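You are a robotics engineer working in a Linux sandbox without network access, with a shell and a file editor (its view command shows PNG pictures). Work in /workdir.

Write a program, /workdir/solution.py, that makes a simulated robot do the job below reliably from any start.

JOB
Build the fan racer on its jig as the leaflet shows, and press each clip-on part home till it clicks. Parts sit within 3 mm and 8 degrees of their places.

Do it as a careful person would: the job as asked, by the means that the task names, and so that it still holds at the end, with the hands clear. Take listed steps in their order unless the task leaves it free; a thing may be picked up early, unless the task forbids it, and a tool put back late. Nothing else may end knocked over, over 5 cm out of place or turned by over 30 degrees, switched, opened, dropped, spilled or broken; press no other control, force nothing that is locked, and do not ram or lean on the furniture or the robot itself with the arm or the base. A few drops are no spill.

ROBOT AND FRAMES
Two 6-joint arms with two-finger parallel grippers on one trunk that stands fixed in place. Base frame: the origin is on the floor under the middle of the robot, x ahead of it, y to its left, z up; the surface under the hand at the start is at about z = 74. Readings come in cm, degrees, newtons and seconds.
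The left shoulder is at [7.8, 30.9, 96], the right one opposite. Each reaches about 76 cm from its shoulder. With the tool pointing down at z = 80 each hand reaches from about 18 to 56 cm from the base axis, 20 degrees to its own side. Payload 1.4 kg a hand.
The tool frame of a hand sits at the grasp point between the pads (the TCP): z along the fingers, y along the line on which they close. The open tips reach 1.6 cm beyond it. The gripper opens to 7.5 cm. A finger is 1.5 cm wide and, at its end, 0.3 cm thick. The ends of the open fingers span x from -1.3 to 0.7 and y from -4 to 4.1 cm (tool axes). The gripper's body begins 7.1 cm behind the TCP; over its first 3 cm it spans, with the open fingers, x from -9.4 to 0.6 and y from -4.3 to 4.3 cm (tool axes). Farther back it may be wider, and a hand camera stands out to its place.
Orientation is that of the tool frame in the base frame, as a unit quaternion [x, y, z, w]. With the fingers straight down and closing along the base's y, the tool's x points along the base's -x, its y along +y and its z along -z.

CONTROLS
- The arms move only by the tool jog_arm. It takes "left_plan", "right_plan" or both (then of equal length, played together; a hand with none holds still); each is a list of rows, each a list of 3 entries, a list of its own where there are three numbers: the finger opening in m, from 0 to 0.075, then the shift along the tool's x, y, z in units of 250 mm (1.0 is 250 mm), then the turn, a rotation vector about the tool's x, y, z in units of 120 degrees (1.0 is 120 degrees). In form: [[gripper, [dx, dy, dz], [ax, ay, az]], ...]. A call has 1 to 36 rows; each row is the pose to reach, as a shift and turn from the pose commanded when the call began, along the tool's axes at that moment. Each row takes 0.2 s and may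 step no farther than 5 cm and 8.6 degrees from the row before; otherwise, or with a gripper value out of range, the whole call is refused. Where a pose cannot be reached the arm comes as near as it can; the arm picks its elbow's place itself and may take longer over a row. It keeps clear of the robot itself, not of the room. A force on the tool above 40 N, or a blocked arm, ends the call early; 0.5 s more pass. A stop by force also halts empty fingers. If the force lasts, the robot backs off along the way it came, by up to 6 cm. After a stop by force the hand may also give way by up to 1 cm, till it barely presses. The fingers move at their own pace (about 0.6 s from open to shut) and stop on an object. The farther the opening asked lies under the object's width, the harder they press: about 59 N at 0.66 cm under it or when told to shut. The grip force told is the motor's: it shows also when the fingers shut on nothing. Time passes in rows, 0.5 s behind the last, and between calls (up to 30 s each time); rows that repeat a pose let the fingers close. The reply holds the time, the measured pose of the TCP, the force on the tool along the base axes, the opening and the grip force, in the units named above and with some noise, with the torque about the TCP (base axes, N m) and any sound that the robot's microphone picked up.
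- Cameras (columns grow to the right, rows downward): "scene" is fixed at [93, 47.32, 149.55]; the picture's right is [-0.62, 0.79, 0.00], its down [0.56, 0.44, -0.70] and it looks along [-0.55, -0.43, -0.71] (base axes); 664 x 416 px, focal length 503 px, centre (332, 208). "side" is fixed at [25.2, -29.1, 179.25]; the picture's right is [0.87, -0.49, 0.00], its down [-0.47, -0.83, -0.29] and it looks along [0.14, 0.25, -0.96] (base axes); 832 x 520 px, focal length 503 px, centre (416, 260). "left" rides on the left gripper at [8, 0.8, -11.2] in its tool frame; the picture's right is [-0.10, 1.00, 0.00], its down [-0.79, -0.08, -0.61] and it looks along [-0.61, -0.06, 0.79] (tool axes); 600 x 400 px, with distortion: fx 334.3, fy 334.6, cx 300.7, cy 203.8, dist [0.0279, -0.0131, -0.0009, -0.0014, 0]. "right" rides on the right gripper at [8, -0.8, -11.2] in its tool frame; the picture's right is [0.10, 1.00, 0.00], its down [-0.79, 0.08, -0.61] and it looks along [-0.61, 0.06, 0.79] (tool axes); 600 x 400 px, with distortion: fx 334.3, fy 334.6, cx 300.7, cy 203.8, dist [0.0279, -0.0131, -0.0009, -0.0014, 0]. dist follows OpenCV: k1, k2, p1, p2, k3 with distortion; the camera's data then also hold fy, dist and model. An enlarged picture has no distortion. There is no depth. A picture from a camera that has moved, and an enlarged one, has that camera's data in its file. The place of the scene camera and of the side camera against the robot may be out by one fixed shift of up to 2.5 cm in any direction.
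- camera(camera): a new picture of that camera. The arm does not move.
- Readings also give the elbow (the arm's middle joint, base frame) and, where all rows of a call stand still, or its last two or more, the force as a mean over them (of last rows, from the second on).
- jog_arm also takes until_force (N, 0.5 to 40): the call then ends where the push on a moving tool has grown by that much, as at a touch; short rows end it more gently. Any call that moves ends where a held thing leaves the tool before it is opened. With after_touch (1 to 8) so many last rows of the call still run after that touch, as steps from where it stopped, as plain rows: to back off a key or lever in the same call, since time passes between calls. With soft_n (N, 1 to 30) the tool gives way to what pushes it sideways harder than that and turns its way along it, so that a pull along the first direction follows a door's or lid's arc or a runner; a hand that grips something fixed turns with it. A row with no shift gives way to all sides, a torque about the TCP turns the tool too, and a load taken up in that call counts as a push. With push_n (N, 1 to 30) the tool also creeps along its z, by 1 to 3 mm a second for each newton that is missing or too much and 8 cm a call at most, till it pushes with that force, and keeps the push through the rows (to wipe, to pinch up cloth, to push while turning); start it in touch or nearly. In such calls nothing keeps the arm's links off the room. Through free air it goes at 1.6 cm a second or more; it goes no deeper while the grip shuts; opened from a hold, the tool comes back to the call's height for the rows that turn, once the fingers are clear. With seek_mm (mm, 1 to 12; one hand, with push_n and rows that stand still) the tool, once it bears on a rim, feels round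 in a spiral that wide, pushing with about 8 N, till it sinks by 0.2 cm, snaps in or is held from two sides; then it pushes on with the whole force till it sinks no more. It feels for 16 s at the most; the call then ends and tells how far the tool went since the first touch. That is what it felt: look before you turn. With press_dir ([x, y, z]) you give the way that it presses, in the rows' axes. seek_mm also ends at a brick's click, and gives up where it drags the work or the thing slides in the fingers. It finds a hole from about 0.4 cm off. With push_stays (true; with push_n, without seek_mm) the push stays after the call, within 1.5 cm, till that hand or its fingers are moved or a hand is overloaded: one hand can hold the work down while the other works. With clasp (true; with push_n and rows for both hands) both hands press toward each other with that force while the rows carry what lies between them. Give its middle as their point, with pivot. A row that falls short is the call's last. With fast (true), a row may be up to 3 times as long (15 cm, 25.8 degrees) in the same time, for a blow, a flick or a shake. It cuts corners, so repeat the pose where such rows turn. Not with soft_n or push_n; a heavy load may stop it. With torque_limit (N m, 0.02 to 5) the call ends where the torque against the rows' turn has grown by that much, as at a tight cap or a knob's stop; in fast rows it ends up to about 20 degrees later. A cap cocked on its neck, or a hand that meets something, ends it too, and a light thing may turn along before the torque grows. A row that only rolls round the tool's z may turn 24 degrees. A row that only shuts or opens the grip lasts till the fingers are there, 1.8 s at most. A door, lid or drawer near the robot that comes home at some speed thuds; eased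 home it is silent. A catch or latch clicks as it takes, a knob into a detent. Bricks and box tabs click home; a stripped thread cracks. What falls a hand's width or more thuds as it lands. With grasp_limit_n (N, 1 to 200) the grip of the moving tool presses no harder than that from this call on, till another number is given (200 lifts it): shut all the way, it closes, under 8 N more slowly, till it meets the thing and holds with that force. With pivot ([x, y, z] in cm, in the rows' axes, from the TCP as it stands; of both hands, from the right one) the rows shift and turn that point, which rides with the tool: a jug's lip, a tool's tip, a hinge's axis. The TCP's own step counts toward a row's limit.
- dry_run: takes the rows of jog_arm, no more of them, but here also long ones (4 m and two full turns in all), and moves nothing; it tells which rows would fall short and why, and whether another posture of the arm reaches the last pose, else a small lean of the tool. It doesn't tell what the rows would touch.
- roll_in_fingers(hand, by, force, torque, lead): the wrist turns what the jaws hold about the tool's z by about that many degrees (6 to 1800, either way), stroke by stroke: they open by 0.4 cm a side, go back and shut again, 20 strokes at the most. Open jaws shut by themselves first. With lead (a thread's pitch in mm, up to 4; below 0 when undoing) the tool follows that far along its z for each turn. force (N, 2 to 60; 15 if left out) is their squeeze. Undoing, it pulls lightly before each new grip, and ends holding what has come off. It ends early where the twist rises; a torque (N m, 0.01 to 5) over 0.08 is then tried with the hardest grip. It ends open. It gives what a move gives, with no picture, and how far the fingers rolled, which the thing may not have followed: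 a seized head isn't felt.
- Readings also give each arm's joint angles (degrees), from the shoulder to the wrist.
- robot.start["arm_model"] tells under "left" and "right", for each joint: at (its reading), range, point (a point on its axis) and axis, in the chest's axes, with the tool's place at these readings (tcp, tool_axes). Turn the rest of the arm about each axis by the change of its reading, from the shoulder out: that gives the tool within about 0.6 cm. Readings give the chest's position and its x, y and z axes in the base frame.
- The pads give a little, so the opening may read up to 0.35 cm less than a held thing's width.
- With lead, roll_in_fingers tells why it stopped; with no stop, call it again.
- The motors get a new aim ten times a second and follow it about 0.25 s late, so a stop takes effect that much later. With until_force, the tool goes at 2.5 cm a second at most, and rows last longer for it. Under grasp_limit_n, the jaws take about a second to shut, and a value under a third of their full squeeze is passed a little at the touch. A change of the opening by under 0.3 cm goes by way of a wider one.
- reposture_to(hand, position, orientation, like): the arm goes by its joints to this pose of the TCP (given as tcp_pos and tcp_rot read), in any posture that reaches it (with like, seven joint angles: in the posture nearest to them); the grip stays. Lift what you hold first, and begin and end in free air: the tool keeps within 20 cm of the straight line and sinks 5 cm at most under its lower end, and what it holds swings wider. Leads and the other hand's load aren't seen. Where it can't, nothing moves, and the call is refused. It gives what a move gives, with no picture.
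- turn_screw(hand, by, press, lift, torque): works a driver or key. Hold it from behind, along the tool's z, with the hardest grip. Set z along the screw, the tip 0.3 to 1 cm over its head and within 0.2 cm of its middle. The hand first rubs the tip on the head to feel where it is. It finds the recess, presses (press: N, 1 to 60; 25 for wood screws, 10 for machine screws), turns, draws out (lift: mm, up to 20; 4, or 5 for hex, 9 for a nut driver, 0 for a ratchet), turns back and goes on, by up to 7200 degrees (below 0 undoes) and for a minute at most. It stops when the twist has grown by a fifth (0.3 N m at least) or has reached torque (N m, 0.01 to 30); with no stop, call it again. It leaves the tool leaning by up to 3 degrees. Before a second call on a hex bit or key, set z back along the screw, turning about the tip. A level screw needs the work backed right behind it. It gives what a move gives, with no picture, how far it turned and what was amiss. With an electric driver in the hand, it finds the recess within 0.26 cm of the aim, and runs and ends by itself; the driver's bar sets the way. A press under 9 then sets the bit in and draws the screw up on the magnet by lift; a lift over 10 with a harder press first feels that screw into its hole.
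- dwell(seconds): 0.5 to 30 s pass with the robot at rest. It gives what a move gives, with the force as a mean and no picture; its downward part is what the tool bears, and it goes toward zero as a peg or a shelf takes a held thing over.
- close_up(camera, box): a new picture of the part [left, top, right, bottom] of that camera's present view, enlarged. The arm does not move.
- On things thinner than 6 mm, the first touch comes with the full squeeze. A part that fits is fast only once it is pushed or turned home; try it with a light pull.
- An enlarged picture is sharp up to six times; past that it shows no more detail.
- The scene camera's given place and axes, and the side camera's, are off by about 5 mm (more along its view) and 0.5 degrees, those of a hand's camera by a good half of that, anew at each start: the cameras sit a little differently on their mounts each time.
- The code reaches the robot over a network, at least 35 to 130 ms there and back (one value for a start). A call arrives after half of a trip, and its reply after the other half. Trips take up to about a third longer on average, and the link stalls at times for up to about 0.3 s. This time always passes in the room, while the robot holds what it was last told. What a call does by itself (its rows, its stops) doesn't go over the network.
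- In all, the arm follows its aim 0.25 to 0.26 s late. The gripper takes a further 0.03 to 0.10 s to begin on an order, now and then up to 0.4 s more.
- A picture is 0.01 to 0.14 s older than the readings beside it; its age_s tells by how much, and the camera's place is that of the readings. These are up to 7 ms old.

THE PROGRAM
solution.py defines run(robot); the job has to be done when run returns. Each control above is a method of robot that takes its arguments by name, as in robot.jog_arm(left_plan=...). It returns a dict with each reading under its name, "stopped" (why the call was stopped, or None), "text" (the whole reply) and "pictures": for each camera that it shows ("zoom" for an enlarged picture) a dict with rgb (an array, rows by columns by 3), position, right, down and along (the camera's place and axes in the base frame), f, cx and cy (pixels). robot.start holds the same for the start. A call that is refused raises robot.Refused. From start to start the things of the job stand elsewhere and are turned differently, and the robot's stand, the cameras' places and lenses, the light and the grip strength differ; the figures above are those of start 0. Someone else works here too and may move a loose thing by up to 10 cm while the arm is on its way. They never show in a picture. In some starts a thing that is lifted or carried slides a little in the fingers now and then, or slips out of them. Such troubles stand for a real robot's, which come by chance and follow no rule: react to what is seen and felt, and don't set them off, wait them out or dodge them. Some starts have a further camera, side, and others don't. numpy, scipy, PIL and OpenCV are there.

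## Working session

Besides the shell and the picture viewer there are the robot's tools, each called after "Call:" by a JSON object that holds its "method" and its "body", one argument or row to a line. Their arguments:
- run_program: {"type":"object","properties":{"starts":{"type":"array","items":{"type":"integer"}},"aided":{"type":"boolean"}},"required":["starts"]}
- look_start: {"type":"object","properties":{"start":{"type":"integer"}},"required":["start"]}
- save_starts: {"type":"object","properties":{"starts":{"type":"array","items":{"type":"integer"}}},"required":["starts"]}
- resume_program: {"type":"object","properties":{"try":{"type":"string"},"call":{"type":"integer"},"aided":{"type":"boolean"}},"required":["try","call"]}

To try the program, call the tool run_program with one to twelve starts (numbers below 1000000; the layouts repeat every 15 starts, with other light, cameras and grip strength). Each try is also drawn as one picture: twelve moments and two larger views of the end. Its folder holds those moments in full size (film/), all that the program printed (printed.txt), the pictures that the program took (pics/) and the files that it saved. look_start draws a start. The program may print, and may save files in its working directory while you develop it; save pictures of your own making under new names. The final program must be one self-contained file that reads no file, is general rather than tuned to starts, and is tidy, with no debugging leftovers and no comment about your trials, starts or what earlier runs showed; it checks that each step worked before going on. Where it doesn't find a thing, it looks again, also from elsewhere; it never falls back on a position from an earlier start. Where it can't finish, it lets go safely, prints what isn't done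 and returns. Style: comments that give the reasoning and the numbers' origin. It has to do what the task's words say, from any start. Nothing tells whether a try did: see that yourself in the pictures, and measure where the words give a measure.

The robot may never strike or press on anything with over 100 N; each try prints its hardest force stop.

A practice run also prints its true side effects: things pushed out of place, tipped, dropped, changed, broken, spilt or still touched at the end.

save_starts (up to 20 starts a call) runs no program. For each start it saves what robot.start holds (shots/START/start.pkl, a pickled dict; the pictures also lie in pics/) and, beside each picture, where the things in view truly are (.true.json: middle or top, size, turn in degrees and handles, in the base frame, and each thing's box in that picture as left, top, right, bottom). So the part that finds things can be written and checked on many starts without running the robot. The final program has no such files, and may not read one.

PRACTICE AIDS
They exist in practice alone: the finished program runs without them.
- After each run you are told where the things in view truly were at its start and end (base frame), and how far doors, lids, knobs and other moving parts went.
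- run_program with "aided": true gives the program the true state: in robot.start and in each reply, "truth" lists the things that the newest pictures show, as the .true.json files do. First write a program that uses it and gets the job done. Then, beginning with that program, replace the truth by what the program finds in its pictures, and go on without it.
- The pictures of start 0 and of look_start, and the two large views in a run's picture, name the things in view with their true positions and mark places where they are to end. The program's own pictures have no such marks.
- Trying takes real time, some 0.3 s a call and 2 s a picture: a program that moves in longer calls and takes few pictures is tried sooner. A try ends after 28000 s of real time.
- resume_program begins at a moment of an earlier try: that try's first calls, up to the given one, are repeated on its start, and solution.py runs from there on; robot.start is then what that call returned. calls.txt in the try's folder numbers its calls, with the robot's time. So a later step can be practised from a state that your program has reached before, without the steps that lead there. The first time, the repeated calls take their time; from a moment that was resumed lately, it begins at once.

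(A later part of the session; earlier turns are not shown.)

```bash
cd /workdir && cat src/g_bench.py
```

```text
# ---------------------------------------------------------------------------------------------
# The bench: what is where, and how the hands look and move about on it.
# ---------------------------------------------------------------------------------------------
class Trouble(Exception):
    """A step didn't work; the part has to be looked for again."""


class Part(Thing):
    """A part of the kit. It is sure once it has been inspected closely, till something touches it."""

    def __init__(self, kind, T):
        super().__init__(SHAPES[kind], T, 0)
        self.kind, self.sure, self.step, self.clipped, self.detours = kind, False, None, False, 0

    @property
    def centre(self):
        return apply(self.node.T, self.shape.middle)


def spread_of(degrees, cm, axes=np.eye(3)):
    both = np.kron(np.eye(2), axes)
    return both @ np.diag(np.r_[rad(np.ones(3) * degrees), np.ones(3) * cm] ** 2) @ both.T


def tool_axes(heading, tilt, roll=0):
    """The tool pointing down, leant outward by tilt along a heading, and rolled."""
    return turn(EZ, heading) @ turn(EY, 180 - tilt) @ turn(EZ, roll)


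def hand_model(opening):
    """What the hand hides from its own camera."""
    return Shape(fingers_model(opening, HIDDEN, 0.1) + [box((-9.4, 0.7), (-4.8, 4.8), (-11, -6.9), HIDDEN, trust=0)])


def leaning(slants, step):
    """Frames whose z points down, straight or at some slants toward headings a step apart, each rolled in many ways."""
    ways = [(0, 0)] + list(product(range(0, 360, step), slants))
    return np.array([tool_axes(heading, slant, roll) for heading, slant in ways for roll in range(0, 360, 20)])


SIGHT_LINES, PRODDING_LINES = leaning((15, 30, 42, 54), 30), leaning((14, 28, 40, 50, 60, 68), 15)
PAST_THE_TIPS = unit([0, -0.15, 1])     # a ray of a hand's camera that passes just beyond the fingertips


class Listener:
    """Stands in for the robot and counts the clips that hold: one snaps as it takes and pops as it lets go."""

    def __init__(self, robot):
        self.robot, self.start, self.refused = robot, robot.start, robot.Refused
        self.snaps = self.clicks = 0

    def __getattr__(self, control):
        def call(**arguments):
            reply = getattr(self.robot, control)(**arguments)
            for line in reply["text"].splitlines():
                if line.startswith("heard"):
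                    self.snaps += line.count("snap")
                    self.clicks += line.count("snap") - line.count("pop")
                    LOG(f" <{line[7:]} {control} t={reply.get('time')}>", end="")  #D
            return reply
        return call


class Bench:
    """The robot, and what it knows of the things on the table."""

    def __init__(self, robot):
        self.robot = Listener(robot)
        self.arms = [Arm(self.robot, side) for side in SIDES]
        self.rng, self.tints = np.random.default_rng(0), dict.fromkeys(SIDES, np.zeros(3))
        self.parts, self.hands, self.lost, self.shunned, self.mapped = [], [], [], [], (None, None)
        self.arm, self.held, self.hold, self.leaflet = self.arms[0], None, None, None

    def lay_out(self, mat):
        """Besides the table there are the beam that bears the arms, and the walls of the room beside it."""
        self.mat, self.car = mat, mat @ CHASSIS_ON_MAT
        self.chassis = Thing(CHASSIS_SHAPE, self.car)
        self.fixed = [Thing(MAT_SHAPE, mat, lines=MAT_LINES), self.chassis]
        self.room = [([box((0, BEAM[0]), (-42, 42), (0, BEAM[1] + 2), ROOM)], np.eye(4)),
                     ([box((-70, 70), (s * 62, s * 90), (-70, 70), ROOM) for s in BOTH], mat)]

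    @property
    def things(self):
        return self.fixed + self.parts + self.hands

    def space(self, *without, unknown=()):
        """The heights of all that isn't held. Unknown are places where a part as tall as the guard might stand."""
        solids = [(t.shape, t.node.T) for t in self.things if t not in (*without, self.held)] + self.room
        # The leaflet stands somewhere behind the mat; till it has been seen, all of that side is left alone.
        leaflets = [self.leaflet] if self.leaflet is not None else [self.mat @ shift(19, y, -1.2) for y in (-12, 20)]
        solids += [(LEAFLET_SHAPE, T) for T in leaflets]
        if len(unknown):
            (x0, y0, _), (x1, y1, _) = unknown.min(0), unknown.max(0)
            solids.append(([box((x0 - 2, x1 + 2), (y0 - 2, y1 + 2), (TABLE_Z, MAT_Z + 8.5), ROOM)], np.eye(4)))
        key = np.round([T @ np.r_[shape[0].middle, 1] + T[0] for shape, T in solids], 2).tolist()
        if key != self.mapped[0]:
            self.mapped = key, Space(solids)
        return self.mapped[1]

    # ---- moving

    def check(self, reply):
        if reply["stopped"]:
            raise Trouble(f"the arm was stopped: {reply['stopped']}")

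    def way_to(self, arm, goal, space):
        """The true angles on a swing to a pose, drawn up and in as far as it takes to pass 2 cm clear of everything."""
        start, end = arm.angles, arm.flex.angles(goal)
        load = apply(arm.eye @ self.hold, self.held.shape.hull) if self.held and arm is self.arm else np.zeros((0, 3))
        ramp, best = np.linspace(0, 1, 40)[:, None], None
        for up, fold in ((0, 0), (4, 3), (8, 4), (8, 12), (14, 8), (14, 20), (22, 15), (22, 30), (32, 30), (32, 50)):
            raised = [np.clip(a + (0, -up, fold, (up - fold) / 2, 0, 0), np.minimum(LOWEST, a), np.maximum(HIGHEST, a)) for a in (start, end)]
            corners = [start, *raised, end]
            way = np.vstack([a + (b - a) * ramp[::step] for a, b, step in zip(corners, corners[1:], (3, 1, 3))])
            tools = arm.flex.tool(way)
            carried = load @ tools[:, :3, :3].swapaxes(1, 2) + tools[:, None, :3, 3]
            points = np.concatenate([*gripper_points(tools, max(arm.opening, arm.width), 0), carried], 1)
            steps = np.array([apart(a, b) for a, b in zip(tools, tools[1:])])
            rows = np.r_[0, np.cumsum((steps / (4.2, 7.4)).max(1) + 1e-9)]
            wide, near = space.clearance(points, 6), space.clearance(points, 4)
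            wanted = np.minimum(np.minimum(wide[0] + rows, wide[-1] + rows[-1] - rows), 1.0)
            own = own_room(arm.side, way - arm.flex.values[:6])
            short = max((wanted - wide).max(), 3 * (min(near[0], near[-1], 0.5) - near).max(), (min(own[0], own[-1], 0) - own.min()) / 2)
            if best is None or short < best[0]:
                best = short, way, rows
            if short < 0.2:
                break
        short, way, rows = best
        if short > 1.5: self.log(f"   (way short by {short:.1f})")  #D
        marks = np.r_[np.linspace(0, max(rows[-1] - 0.4, 0), int(rows[-1]) + 2)[1:], rows[-1]]
        return np.array([np.interp(marks, rows, joint) for joint in way.T]).T

    def swing(self, arm, goal, space):
        for _ in range(2):
            self.check(arm.follow(self.way_to(arm, goal, space), rest=1))
            if not arm.astray:
                return
            self.log("   (astray)", arm.joints, arm.aim is None or inverse(arm.side, arm.aim))  #D
            arm.regain_aim()
        arm.barred.append(goal)
        raise Trouble(f"the {arm.side} arm doesn't get where it is sent")

    def park(self, arm, space):
        side = SIDES[arm.side]
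        goal = moved(tool_axes(30 * side, 10), (29, 44 * side, 101))
        if norm(arm.tool[:3, 3] - goal[:3, 3]) > 8:
            self.swing(arm, goal, space)

    def travel(self, arm, goal, space=None):
        """Brings one arm to a pose; the other makes way first."""
        space = space or self.space()
        for other in self.arms:
            if other is not arm:
                self.park(other, space)
        self.arm = arm
        self.swing(arm, goal, space)

    # ---- looking

    def picture(self, camera, view=None, point=None, radius=0):
        """A camera's whole picture, or the part of a view of it that lies within radius of a point."""
        height, width = self.robot.start["pictures"][camera]["rgb"].shape[:2]
        size = np.array([width, height])
        middle, half = size / 2, size / 2
        if view is not None:
            half = half * np.clip(radius * view.f / norm(point - view.eye.T[:3, 3]) / half[1], 1 / 6, 1)
            middle = np.clip(view.pixels(point), half, size - half)
        return self.robot.close_up(camera=camera, box=[int(v) for v in np.r_[middle - half, middle + half]])["pictures"]["zoom"]

    def closer(self, view, point, radius):
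        return View(self.picture(self.arm.side, view, point, radius), view.eye, view.tint, view.hand)

    def expect(self, view):
        """Places the hand's camera, and the part that is held, where the arm's readings put them."""
        arm = self.arm
        view.slopes = arm.flex.slopes(arm.joints, arm.slack, arm.eye[:3, 3])
        view.eye = Node(arm.tool @ arm.eye, spread=view.slopes @ arm.flex.spread @ view.slopes.T)
        if self.held:
            self.held.node = Node(view.eye.T @ self.hold)
        view.tint = mat_tint(view, self.things)

    def hand_view(self):
        """A picture of the hand's camera, with the camera placed by the mat and the chassis in it. Where
        those aren't made out, it isn't locked and stays where the readings put it."""
        arm = self.arm
        picture = self.picture(arm.side)
        arm.note_pose(camera_pose(picture) @ inv(arm.eye_read))
        arm.flex.unsettle(0.04)
        view, spread = View(picture, None, self.tints[arm.side], (hand_model(arm.width), inv(arm.eye))), arm.flex.spread.copy()
        for again in range(3):
            self.expect(view)
            at_point = arm.flex.slopes(arm.joints, arm.slack, 6 * EZ)[3:]
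            doubt = np.sqrt(np.trace(at_point @ arm.flex.spread @ at_point.T))
            if doubt > 0.7 or again:
                align_roughly(view, self.things, self.rng)
                view.tint = mat_tint(view, self.things)
            fit = Fit([view], self.things, (1.2, 0.7, 0.4, 0.2) if doubt > 0.3 or again else (0.5, 0.25))
            # A fit that has gone astray finds under a tenth of the edges. One that is a square of the mat off misses the chassis.
            (lines, line_count, _), (edges, edge_count, _) = fit.support(printed=True), fit.support(self.chassis)
            view.locked = (edges > 0.25 and edge_count > 30) or (lines > 0.2 and line_count > 15 and doubt < 2 and (edges > 0.1 or edge_count < 60))
            if view.locked:
                self.tints[arm.side] = view.tint
                return view
            arm.flex.unsettle(0.3)
        self.log(f"   (unlocked {lines:.2f}/{line_count} {edges:.2f}/{edge_count} doubt {doubt:.1f})", self.shots + 1)  #D
        arm.flex.spread = spread
        self.expect(view)
        return view

    def look(self):
        """A view from where the hand is, which also tells the arm more about itself."""
        view = self.hand_view()
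        fit = None  #D
        if view.locked:
            fit = Fit([view], self.things, (0.12,))
            self.arm.flex.learn(view.slopes, view.eye)
        self.watch(fit, [view])  #D
        view.eye = Node(view.eye.T)
        return view

    def measure(self, part, belief):
        """Measures a lying part anew, from a belief (a node), and returns the share of its edges that were found."""
        view = self.hand_view()
        part.node = belief
        views, weight, part.weight = [view, self.closer(view, part.centre, part.shape.radius + 0.8)], part.weight, 1.0
        fit = Fit(views, self.things, (0.4, 0.2, 0.1, 0.06))
        self.watch(fit, views)  #D
        self.arm.flex.learn(view.slopes, view.eye)
        part.node, part.weight = Node(part.node.T), weight
        return fit.support(part)[0]

    def calibrate(self, arm, space):
        """Looks at the chassis from two postures, and finds the open fingers in the picture, which tells how
        the camera sits on its mount."""
        side, locks = SIDES[arm.side], 0
        for ahead, aside, tilt, roll in ((-8, 8, 12, 0), (-10, 8, 28, 25), (-12, 3, 20, -20), (-9, 12, 10, 40), (-13, 6, 30, 0)):
            self.travel(arm, moved(tool_axes(-10 * side, tilt, roll * side), self.car[:3, 3] + (ahead, aside * side, 13)), space)
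            view = self.look()
            locks += view.locked
            if locks < 2 or not view.locked:
                continue
            view.hand = None
            fingers = Thing(fingers_model(arm.width, BLACK), Node(view.eye.T @ inv(arm.eye), 0.25, 0.3))
            fit = Fit([view], self.things + [fingers], (0.6, 0.35, 0.2, 0.1, 0.06), spacing=4)
            self.log("cal", arm.side, round(fit.support(fingers)[0], 2), arm.flex.values[33:36], arm.flex.values[:6])  #D
            if fit.support(fingers)[0] > 0.3:
                before, arm.eye = arm.eye, inv(fingers.node.T) @ view.eye.T
                arm.flex.values[36:] = gap(arm.flex.mounts()[1] @ before @ inv(arm.eye), np.eye(4))
                return
        if locks < 2:
            raise Trouble(f"the {arm.side} camera doesn't make out the chassis")

    # ---- finding the parts

    def lookouts(self, arm, space, eyes):
        """The tool poses that put a camera's ray past the fingertips along the z of some frames, and their costs."""
        tools = eyes @ pose(aligning(PAST_THE_TIPS, EZ)) @ inv(arm.eye)
        costs = stance_costs(arm, space, tools, WIDEST, 0, 0 * EZ)
        costs[space.clearance(gripper_points(tools, WIDEST, 0)[0], 6) < 0] = np.inf
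        return tools, costs

    def look_at(self, point, radius, earlier):
        """Views a point from close by and aslant, from a side that the earlier views don't show."""
        space, ways, options = self.space(), -SIGHT_LINES[:, :3, 2], []
        dislike = 8 * np.abs(ways[:, 2] - (0.68 if earlier else 0.8))
        dislike += 5 * (space.clearance(point + ways[:, None] * (radius + np.arange(0.5, 12, 0.5))[:, None], 3) < 0)
        for view in earlier:
            dislike += 12 * np.maximum(ways @ unit(view.eye.T[:3, 3] - point) - 0.65, 0)
        for arm, distance in product(self.arms, (19, 23, 28, 34)):
            tools, costs = self.lookouts(arm, space, shift(*point) @ SIGHT_LINES @ shift(0, 0, -distance))
            costs += dislike + distance / 4 + norm(arm.flex.angles(tools) - arm.angles, axis=1) / 80 + (arm is not self.arm)
            options.append((costs.min(), arm, tools[costs.argmin()]))
        cost, arm, tool = min(options, key=lambda option: option[0])
        if not np.isfinite(cost):
            raise Trouble("neither camera gets a sight of it")
        arm.opening = WIDEST
        self.travel(arm, tool, space)
        return self.look()

    def tour(self, space, places):
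        """A few pairs of an arm and a tool pose from which the cameras see some places about twice each."""
        options, sights, prices = [], [], []
        for arm in self.arms:
            eyes = self.rng.choice(SIGHT_LINES, 4000)
            eyes[:, :3, 3] = self.rng.choice(places, 4000) - eyes[:, :3, 2] * self.rng.uniform(24, 34, (4000, 1))
            tools, costs = self.lookouts(arm, space, eyes)
            tools, costs = tools[costs < 5], costs[costs < 5]
            view = View(self.robot.start["pictures"][arm.side], Node(arm.eye))
            grid = view.grid(10).swapaxes(0, 1)
            free = cast(arm.eye[:3, 3], view.rays(grid.reshape(-1, 2)), [(hand_model(0), np.eye(4))])[1] < 0
            free = cv2.erode(np.pad(free.reshape(grid.shape[:2]), 1).astype(np.uint8), np.ones((5, 5)))
            pixels = view.pixels((places - tools[:, None, :3, 3]) @ tools[:, :3, :3])
            cells = np.clip(pixels / 10 + 1, 0, np.array(free.shape) - 1).astype(int)
            rays = (tools @ arm.eye)[:, None, :3, 3] - places
            sharp = np.minimum(30 / norm(rays, axis=-1), 1) ** 2 * (unit(rays)[..., 2] > 0.55)
            options += [(arm, tool) for tool in tools]
            sights.append(free[cells[..., 0], cells[..., 1]] * sharp)
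            prices.append(costs)
        sights, prices, need, chosen = np.vstack(sights), np.concatenate(prices), np.ones(len(places)), []
        while options and len(chosen) < 18 and np.mean(need > 0.2) > 0.02:
            best = (sights @ need / (1 + prices / 8)).argmax()
            chosen.append(options[best])
            need, prices[best] = need * (1 - 0.75 * sights[best]), np.inf
        return sorted(chosen, key=lambda option: (option[0].side, -abs(option[1][1, 3])))

    def places(self, point, reach, ground):
        """A grid of the places within reach of a point, a centimetre over the ground. Nothing lies
        beyond the table's near edge, and the arms reach nothing that is far behind the mat."""
        low, high = apply(self.mat, [(-19.5, -58, 0), (28, 58, 0)])
        xs, ys, _ = (np.arange(max(c - reach, a), min(c + reach, b), 0.5) for c, a, b in zip(np.clip(point, low, high), low, high))
        grid = level_grid(xs, ys, 0.0)
        grid[..., 2] = np.maximum(ground.height(grid), TABLE_Z) + 1
        return grid

    def ground(self):
        """What a loose part may lie on."""
        return Space([(t.shape, t.node.T) for t in self.fixed + [part for part in self.parts if part.step is not None]])

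    def missing(self):
        kinds = [kind for kind, _ in STEPS]
        for part in self.parts:
            kinds.remove(part.kind)
        return kinds

    def forget(self, part):
        self.log("   LOST", part.kind, apply(inv(self.mat), part.centre))  #D
        self.parts.remove(part)
        self.lost.append(part.centre)

    def clues(self, views, but=None):
        """The clues in some views for what isn't known. Loose parts that they show to be gone are forgotten."""
        clues = [Clues(view, self.fixed) for view in views]
        for part in [part for part in self.parts if part is not but and part.step is None and is_gone(clues, part)]:
            self.forget(part)
        known = [part for part in self.parts if part is not but] + ([] if self.leaflet is None else [Thing(LEAFLET_SHAPE, self.leaflet)])
        for clue, thing in product(clues, known):
            clue.cover(thing)
        return clues

    def survey(self, point, reach):
        """Looks over the table within reach of a point for the parts that are missing."""
        ground, views = self.ground(), []
        places = self.places(point, reach, ground)
        likely = places[::6, ::6].reshape(-1, 3)
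        likely = likely[(np.abs(apply(inv(self.mat), likely)[:, :2]) < (21, 46)).all(1) | (reach < 30)]
        space = self.space(unknown=likely)
        for arm, tool in self.tour(space, likely):
            arm.opening = 0.0       # shut fingers hide less
            self.travel(arm, tool, space)
            views.append(self.look())
        clues = self.clues(views)
        if self.leaflet is None and reach > 30:
            self.leaflet = find_leaflet(clues, self.mat)
            clues = self.clues(views)
        found = identify(clues, places, self.missing(), ground, self.rng, self.shunned) if clues else []
        self.log(f"survey {reach}: {len(views)} views", "" if reach > 30 else [(k, (inv(self.mat) @ T)[:2, 3].round().tolist()) for k, T in found], end=" ")  #D
        self.parts += [Part(kind, T) for kind, T in found]
        self.log("missing", self.missing())  #D

    def inspect(self, part):
        """Finds out just how a part lies, from as many sides as it takes; it is forgotten if it isn't there."""
        views, close, verdict, ground = [], [], None, self.ground()
        centre, radius = part.centre, part.shape.radius
        for count in range(1, 7):
            views.append(self.look_at(centre, radius, views))
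            close.append(self.closer(views[-1], centre, radius + 1.5))
            self.watch(None, close[-1:], 1)  #D
            if count < 2:
                continue
            clues = self.clues(views, but=part)
            searches = [Search(part.kind, clues, patch, ground, self.rng)
                        for patch in patches(clues, self.places(centre, 4 + radius / 2, ground), KINDS[part.kind].paint)]
            search = max(searches, key=lambda s: s.merit, default=None)
            if search is None or search.share < FAINT:
                break
            verdict = Verdict(search, close, [Thing(t.shape, t.node.T, 0) for t in self.things if t is not part])
            found = apply(verdict.T if verdict.support > 0.2 else search.poses[0], part.shape.middle)
            # A close-up that was aimed beside the part shows too little of it.
            centred, centre = norm(found - centre) < 2 or count > 2, found
            if verdict.support > 0.28 and verdict.margin > 0.04 and centred or count > 3 and verdict.support < 0.2:
                break
        self.log(f" inspect {part.kind} {count} views", verdict and f"sup {verdict.support:.2f} margin {verdict.margin:.2f} at {apply(inv(self.mat), centre).round(1)} tilt {deg(np.arccos(min(verdict.T[2, 2], 1))):.0f}", self.shots)  #D
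        if verdict is None or verdict.support < 0.2:
            self.shunned += [(part.kind, centre)] * (verdict is not None)
            self.forget(part)
            raise Trouble(f"the {part.kind} isn't where it was thought to be")
        part.node, part.sure = Node(verdict.T), True
```

```bash
cd /workdir && sed -n 1,28p runs/029_start36/log.txt | cut -c1-260; sed -n 1,200p src/b_models.py
```

```text
cal right 0.62 [-0.87 -1.21 -0.23] [-0.41 -0.16  0.07 -1.03  0.65 -0.67]
cal left 0.59 [-0.66 -1.35 -0.15] [-0.21  0.51 -0.6  -0.45  0.39 -0.17]
survey 100: 17 views  missing []
STEP 0 wheels t=109 cpu=10
 inspect wheels 2 views sup 0.41 margin 1.00 at [-7.6 31.9  1.9] tilt 1 23
 take left cost 6.9 w 3.72/6.0 weak 2.4 tilt 31 [0.38 0.15 1] [0.43 0.17 1] g3.72/8 g3.65/56 off 0.10 sup 0.42 in hand 0.7,0.2,-1.2° -0.05,0.07,-0.00 26
 h0.47  in [0. 0.] h0.50 h0.49 (-0.02,0.01) F0:-0.06,0.02,-0.09 HOME 29
 open +1.21 jump 0.02,0.01,0.01 end 0.52 accept 0.14 0.8 0.8,1.2,-0.0° 0.00,-0.07,-0.12 30
 TRUE | set -10.58,0.28,0.60 t3 y90.0
STEP 1 wheels t=159 cpu=17
 inspect wheels 2 views sup 0.45 margin 1.00 at [-9.9 40.2  0.7] tilt 1 32
 take left cost 8.7 w 3.72/5.5 weak 2.8 tilt 19 [0.46 0.05 0] [0.43 0.10 0] g3.77/6 g3.67/57 off 0.31 sup 0.42 in hand 0.1,0.2,1.0° 0.03,0.41,0.17 35
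 h0.49  in [0. 0.] h0.55 h0.51 (-0.09,0.14) h0.49 (-0.03,-0.02) F0:-0.03,0.05,0.03 HOME 39
 open +0.50 jump 0.01,-0.07,0.02 end 0.52 accept 0.10 1.1 1.0,0.1,0.2° -0.03,-0.03,-0.09 40
 TRUE | set 0.42,0.38,0.60 t42 y90.0 | set -10.58,0.28,0.60 t3 y90.0
STEP 2 keeper t=221 cpu=20
 inspect keeper 2 views sup 0.73 margin 0.05 at [ 0.5 18.9  0.7] tilt 0 42
 take left cost 13.4 w 2.79/5.1 weak 5.4 tilt 30 [0.78 0.05 0] [0.78 0.05 0] g2.76/6 g2.69/56 off 0.05 sup 0.71 in hand 0.6,-0.4,0.4° 0.01,0.06,0.02 45
 h0.72  in [0. 0.] h0.69 h0.59 (0.12,0.08) h0.64 (-0.18,0.08) h0.63 (0.09,-0.01) F0:-0.01,0.04,0.12 <snap jog_arm t=286.9> F3:0.02,0.09,0.07 HOME 50
 open +1.21 jump 0.02,0.03,-0.02 end 0.81 accept 0.06 0.8 -0.5,-0.4,-0.4° 0.02,0.04,0.03 51
 TRUE | keep -10.48,0.48,0.80 t0 y89.0
STEP 3 keeper t=291 cpu=28
 inspect keeper 6 views sup 0.49 margin 0.00 at [-1.1 37.7  0.4] tilt 32 57
 take left cost 10.7 w 2.79/5.1 weak 1.7 tilt 23 [0.76 0.09 1] [0.76 0.14 1] g2.78/12 g2.74/56 off 0.03 sup 0.62 in hand 0.9,-0.2,-0.4° -0.03,-0.09,0.01 60
 h0.67 open +1.21 jump -0.01,0.02,-0.03 set down at [-11.   7.   0.] tilt 0 sup 0.74 0.0,-0.0,0.1° -0.12,0.10,0.00 62
 take right cost 4.6 w 2.79/5.1 weak 1.7 tilt 12 [0.67 0.02 0] [0.65 0.01 0] g2.78/13 g2.74/57 off 0.15 sup 0.53 in hand -0.8,-0.8,0.1° -0.02,-0.08,0.10 65
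 h0.58  in [0. 0.] h0.63 h0.63 (-0.02,-0.05) F0:-0.07,0.06,0.62 F3:-0.08,0.09,0.69 F6:-0.09,0.11,0.72 miss 68
  in [ 0.05 -0.05] h0.61 h0.62 (0.04,-0.04) F0:0.03,0.06,0.60 F3:0.01,0.08,0.66 F6:0.01,0.10,0.69 miss 70

# ---------------------------------------------------------------------------------------------
# Models
# ---------------------------------------------------------------------------------------------
# Each paint's usual tone in the pictures (log red/green, log blue/green, log brightness), and how much
# each of the three varies with light and shade.
PAINTS = dict(
    MAT=((-0.23, -0.19, 4.32), (0.05, 0.04, 0.35)), WOOD=((0.17, -0.29, 4.86), (0.07, 0.09, 0.4)),
    BOARD=((0.25, -0.38, 4.1), (0.07, 0.07, 0.6)), WHITE=((0.05, -0.08, 5.05), (0.05, 0.05, 0.4)),
    LABEL=((0.08, -0.16, 5.1), (0.05, 0.05, 0.4)), COPPER=((0.54, -0.46, 4.3), (0.1, 0.1, 0.4)),
    BRASS=((0.2, -0.45, 4.5), (0.07, 0.12, 0.4)), BLACK=((0.0, -0.04, 3.7), (0.07, 0.06, 0.55)),
    BLUE=((-0.41, 0.38, 4.45), (0.12, 0.07, 0.45)), ORANGE=((0.65, -0.73, 4.3), (0.1, 0.18, 0.45)),
    RED=((0.99, -0.15, 4.15), (0.17, 0.08, 0.5)), YELLOW=((0.2, -1.12, 4.7), (0.05, 0.22, 0.35)),
    PINK=((0.48, 0.07, 4.9), (0.1, 0.05, 0.35)), STEEL=((-0.02, -0.04, 4.65), (0.07, 0.06, 0.45)),
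    CHROME=((-0.2, -0.2, 4.05), (0.18, 0.1, 0.5)), PRINT=((-0.22, 0.18, 4.55), (0.24, 0.19, 0.5)),
    HOLE=((0.9, -0.2, 3.2), (0.3, 0.2, 0.4)), HIDDEN=((0.03, -0.07, 3.8), (0.07, 0.07, 0.55)),
    ROOM=((0.05, -0.08, 4.6), (0.25, 0.25, 0.9)))
(MAT, WOOD, BOARD, WHITE, LABEL, COPPER, BRASS, BLACK, BLUE, ORANGE, RED, YELLOW, PINK, STEEL, CHROME, PRINT,
 HOLE, HIDDEN, ROOM) = range(len(PAINTS))
TONES, PLAY = np.array(list(PAINTS.values())).swapaxes(0, 1)

# All sizes below were measured by fitting these shapes to close views of the kit. A part's frame is the
# one it has on the car: x toward the rear, z up, the origin in the middle of its underside.
BOTH = (-1, 1)
TABLE_Z, MAT_Z, PLATE_Z = 74.0, 75.2, 76.6
MAT_HALF = np.array([15.95, 36.9])
AXLES = (-9.0, 2.0)
WHEEL, MOTOR_RADIUS, GUARD_MIDDLE = 1.86, 1.38, 4.39


def peg(x, y, paint=WHITE, z=0.0, tall=0.8):
    return lathe([(z, 0.245), (z + tall - 0.18, 0.245), (z + tall, 0.12)], 2, (x, y, 0), paint, 12)


def wall(inner, out, thick, tall, axis, span, paint, lip=0.17, slope=0.23):
    """An upright wall whose inner top edge is chamfered; out is 1 or -1, tall its two heights."""
    foot, top = tall
    section = ((0, foot), (thick, foot), (thick, top), (thick - lip, top), (0, top - slope))
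    return prism([(inner + out * u, z) for u, z in section], axis, span, paint)


def mat_model():
    """The mat on the table, with its label and the kit's wooden holders. The origin is the middle of its top."""
    xs, ys = np.outer(MAT_HALF, BOTH)
    pieces = [box(xs, ys, (-0.03, 0), MAT), box(xs, ys, (-1.2, -0.03), BOARD, trust=0),
              box((-15.54, -13.55), (-7.45, 7.45), (-0.02, 0.005), LABEL),
              box((-19, 62), (-62, 62), (-3, -1.2), WOOD, trust=0),
              lathe([(0, 0.42), (1.0, 0.42)], 2, (0.5, -30.47, 0), BOARD, 10, trust=0),
              *(box((x - 0.22, x + 0.22), (-31.85, -28.75), (0, 0.4), BOARD, trust=0) for x in (8.8, 11.2)),
              *(lathe([(0, 0.25), (0.8, 0.25)], 2, (-9.95, y, 0), BOARD, 8, trust=0) for y in (-27.45, -28.5))]
    return pieces + [box((4.74, 12.3), (y - 0.21, y + 0.21), (0, 0.37), BOARD, trust=0.5) for y in (21.21, 23.73, 29.74, 32.28)]


def chassis_model():
    """The chassis on its jig. The origin is the middle of the plate's top."""
    pieces = [slab(13.42, 2.41, 0.53, (-0.58, 0), WHITE, 0.04), box((-14, 14), (-2.4, 2.4), (-1.4, -0.58), BOARD, trust=0.3)]
    pieces += [peg(x, 0) for x in (4.6, 6.6, 11.5, 12.55)]
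    for s in BOTH:
        pieces.append(box((s * 13.45, s * 14.02), (-1.61, 1.61), (-0.58, -0.17), BOARD, 0.03, 0.5))
        pieces += [box((x - 0.9, x + 0.9), (s * 2.44, s * 3.0), (-1.4, -0.17), BOARD, 0.03, 0.5) for x in (-3.7, 7.8)]
        pieces += [peg(-12.4, s * 0.9), peg(-4.5, s * 1.93), peg(-0.7, s * 0.7, BRASS), peg(10, s * 2.0)]
        pieces.append(box((-2.03, 4.39), (s * 0.51, s * 0.89), (-0.1, 0.005), COPPER))
        for a in AXLES:
            pieces += [peg(a + s * 0.9, 0), box((a - 0.18, a + 0.18), (s * 1.7, s * 2.31), (0, 0.44), WHITE)]
            pieces += [wall(a + t * 0.18, t, 0.48, (0, 1.2), 1, (s * 1.7, s * 2.31), WHITE, 0.23, 0.36) for t in BOTH]
        end = -4.525 + s * 2.475     # the battery's bay
        pieces.append(wall(end, s, 0.31, (0, 0.7), 1, (-1.35, 1.35), WHITE))
        pieces += [wall(t * 1.35, t, 0.31, (0, 0.7), 0, (end + s * 0.31, end - s * 0.6), WHITE) for t in BOTH]
    return pieces


def wheels_model():
    """Its origin is the middle of the axle."""
    tyres = [lathe([(s * 2.61, WHEEL), (s * 3.47, WHEEL)], 1, (0, 0, 0), BLACK, 24) for s in BOTH]
    return tyres + [lathe([(-2.61, 0.15), (2.61, 0.15)], 1, (0, 0, 0), STEEL, 10)]


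def battery_model():
    top, inside = (1.56, 1.684), (-1.29, 1.29)
    return [box((-2.43, 2.11), (-1.32, 1.32), (0, 1.68), PRINT, 0.1),
            box((-2.4, -1.11), inside, top, WHITE, 0.05), box((1.67, 2.08), inside, top, WHITE, 0.05),
            box((2, 2.114), (-1.22, 1.22), (0.1, 1.58), BLACK, trust=0),
            box((-2.434, -2.3), (-1.22, 1.22), (0.1, 1.58), CHROME, trust=0),
            *(lathe([(2.11, r), (2.44, r)], 0, (0, y, 0.84), STEEL, 8, 0.2) for y, r in ((-0.65, 0.27), (0.65, 0.37)))]


def bridge(half_x, half_y, tall, inner, under, paint):
    """A bar on two legs."""
    xs = (-half_x, half_x)
    legs = [box(xs, (s * inner, s * half_y), (0, under + 0.1), paint, 0.05) for s in BOTH]
    return [box(xs, (-half_y, half_y), (under, tall), paint, 0.05)] + legs


def keeper_model():
    legs = [box((s * 0.25, s * 1.395), (-1.4, 1.4), (0, 0.95), BLUE, 0.06) for s in BOTH]
    return [box((-1.395, 1.395), (-1.4, 1.4), (0.85, 1.49), BLUE, 0.06)] + legs


def jumper_model():
    """Only the two holes in its underside tell that from its top."""
    holes = [lathe([(-0.005, 0.28), (0.02, 0.28)], 2, (0, s * 0.7, 0), HOLE, 10) for s in BOTH]
    return [slab(0.7, 1.3, 0.35, (0, 1.97), RED, 0.1)] + holes


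def bumper_model():
    return [slab(1.2, 2.89, 0.82, (0, 1.25), ORANGE, 0.06)] + [peg(0, s * 1.9, ORANGE, 1.25, 0.75) for s in BOTH]


def lamp_model():
    dome = [(0.95, 0.71), (1.26, 0.7), (1.6, 0.59), (1.78, 0.33)]
    return [lathe([(0, 0.75), (0.95, 0.75)], 2, (0, 0, 0), CHROME), lathe(dome, 2, (0, 0, 0), YELLOW, smooth=True)]


def pylon_model():
    """The tray's front wall is the lower one, to let the motor's tabs pass."""
    pieces = [slab(1.8, 1.29, 0.25, (0, 1.15), ORANGE, 0.06, facets=2),
              box((-1.17, 1.17), (-0.84, 0.84), (1.05, 2.7), ORANGE, 0.08), box((-2.26, 2.26), (-1.74, 1.74), (2.63, 3.0), ORANGE)]
    for s, height in zip(BOTH, (3.3, 3.72)):
        pieces += [wall(s * 1.43, s, 0.31, (3.0, 4.0), 0, (-2.26, 2.26), ORANGE),
                   wall(s * 1.95, s, 0.31, (3.0, height), 1, (-1.43, 1.43), ORANGE, slope=0.2),
                   box((-1.22, 1.22), (s * 1.74, s * 2.1), (2.9, 3.25), ORANGE, trust=0.3)]
        pieces += [wall(t * 0.93, t, 0.29, (3.25, 4.0), 1, (s * 1.74, s * 2.1), ORANGE, 0.1) for t in BOTH]
    return pieces


def motor_model():
    """Its origin is the middle of the can; the shaft points along x."""
    r, at = MOTOR_RADIUS, (0, 0, 0)
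    return [lathe([(-1.885, r - 0.06), (-1.825, r), (1.825, r), (1.885, r - 0.06)], 0, at, STEEL, 24),
            lathe([(-2.16, 0.49), (2.14, 0.49)], 0, at, STEEL, 12), lathe([(2.14, 0.115), (3.3, 0.115)], 0, at, STEEL, 10),
            *(box((-2.48, -1.885), (-0.17, 0.17), (s * 0.76, s * 0.8), BRASS) for s in BOTH)]


def propeller_model():
    """Its z runs along the hub, from the mouth of the hole to the nose. A station of a blade is its
    radius, its two edges and their heights."""
    stations = ((0.4, 0.5, -0.4, 0.88, 0.2), (1.0, 1.04, -0.77, 0.9, 0.12), (1.6, 1.3, -0.96, 0.89, 0.12),
                (2.2, 1.35, -1.0, 0.87, 0.14), (2.8, 1.16, -0.8, 0.79, 0.2), (3.39, 0.7, -0.23, 0.65, 0.38))
    rims = np.array([[(r, y, z + skin) for y, z in ((a, za), (b, zb)) for skin in (-0.03, 0.03)] for r, a, b, za, zb in stations])
    blades = [Piece(apply(turn(EZ, angle), rims[k:k + 2].reshape(-1, 3)), PINK, smooth=True)
              for angle in (63.3, 183.3, 303.3) for k in range(len(rims) - 1)]
    return [lathe([(0, 0.6), (0.9, 0.56), (1.0, 0.45)], 2, (0, 0, 0), PINK, 14)] + blades


def guard_model():
    """The spokes lie toward its rear."""
    def ring(radii, xs, count, trust):
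        fair, step = 2 / (1 + np.cos(np.pi / count)), 2 * np.pi / count
        return [prism([(fair * r * np.sin(a), GUARD_MIDDLE - fair * r * np.cos(a)) for r in radii for a in (k * step, (k + 1) * step)],
                      0, xs, BLACK, trust=trust) for k in range(count)]

    rear = (0.1, 0.39)
    spoke = np.array([(0, r, w) for r in (0.95, 3.72) for w in (-0.09, 0.09)])
    spokes = [prism(apply(turn(EX, 60 * k), spoke)[:, 1:] + (0, GUARD_MIDDLE), 0, rear, BLACK, trust=0.7) for k in range(6)]
    rings = ring((3.71, 3.97), (-0.59, 0.59), 24, 1) + ring((2.17, 2.37), rear, 14, 0.5) + ring((0.72, 0.96), rear, 8, 0.5)
    return [box((-0.59, 0.59), (-2.41, 2.41), (0, 1.1), BLACK, 0.04)] + rings + spokes


def fin_model():
    blade = [(-0.9, 1.1), (0.9, 1.1), (2.38, 3.4), (2.38, 7.25), (0.35, 7.25), (-0.9, 4.37)]
    return [slab(1.06, 0.8, 0.32, (0, 1.15), ORANGE, 0.06, facets=2), prism(blade, 1, (-0.1, 0.1), ORANGE)]


SHAPES = {kind: Shape(pieces) for kind, pieces in dict(
    wheels=wheels_model(), keeper=keeper_model(), battery=battery_model(), bumper=bumper_model(), lamp=lamp_model(),
    jumper=jumper_model(), strap=bridge(0.8, 2.41, 2.15, 1.46, 1.8, BLACK), pylon=pylon_model(), motor=motor_model(),
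    clamp=bridge(0.9, 2.1, 2.97, 1.76, 2.67, BLUE), propeller=propeller_model(), guard=guard_model(), fin=fin_model()).items()}
# To the fingers, the motor's two tabs are one broad stub.
FELT_SHAPES = dict(SHAPES, motor=Shape(motor_model() + [lathe([(-2.48, 1.1), (-1.885, 1.1)], 0, (0, 0, 0), BRASS)]))
MAT_SHAPE, CHASSIS_SHAPE = Shape(mat_model()), Shape(chassis_model())
# The leaflet is an A3 sheet that leans back by 1 in 2. Its origin is the middle of its foot.
LEAFLET_SHAPE = Shape([prism([(0, 0), (13.4, 26.8), (14, 0)], 1, (-21, 21), ROOM, trust=0)])
MAT_LINES = np.array([[(x, -36, 0), (x, 36, 0)] for x in range(-15, 16, 5)] + [[(-15, y, 0), (15, y, 0)] for y in range(-35, 36, 5)], float)
CHASSIS_ON_MAT = shift(4.52, 0.02, PLATE_Z - MAT_Z) @ turn(EZ, -90)

# A finger's sections from its tip back: z, the x of its slanting edge, and how far its inner and its
# outer face lie outside the opening. Its straight edge is at x = 0.6.
TIP = 1.6
FINGER = np.array([(TIP, -0.58, 0.01, 0.31), (-1.08, -3.0, 0.09, 0.78), (-5, -6.7, 0.45, 2.38), (-7.2, -9.4, 0.6, 2.9)])
BACK = unit([-0.35, 0, -1])     # along the middle of the fingers' wedge: drawn back this way, both edges gain room


def fingers_model(opening, paint, grown=0.0):
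    r = 0.06
    sections = [[(x, opening / 2 + y, min(z, TIP - r)) for x in (back + r, 0.6 - r) for y in (inner + r, outer - r)]
                for z, back, inner, outer in FINGER]
    return Shape(Piece(np.vstack(sections[k:k + 2]) * (1, s, 1), paint, r + grown, trust=k < 2, smooth=True) for s in BOTH for k in range(3))
```

```bash
cd /workdir && cat dev/w.py; python3 dev/w.py 029_start36 3 500 52.1 53.1 54.1 55.1 62.1 68.1 83.1 86.1 243.1
```

```text
import sys,glob,cv2
sys.path.insert(0,'/workdir/dev'); from mont import mont
a=sys.argv[1:]; d=f'/workdir/runs/{a[0]}'; cols,w=int(a[1]),int(a[2]); ims=[]
for x in a[3:]:
    n,k=(x.split('.')+['1'])[:2]; f=glob.glob(f'{d}/**/w{int(n):03d}_{k}.jpg',recursive=True) or glob.glob(f'{d}/**/w{int(n):03d}_0.jpg',recursive=True)
    ims.append(cv2.imread(f[0]))
mont(ims,cols,w,w*2//3,labels=a[3:])
```

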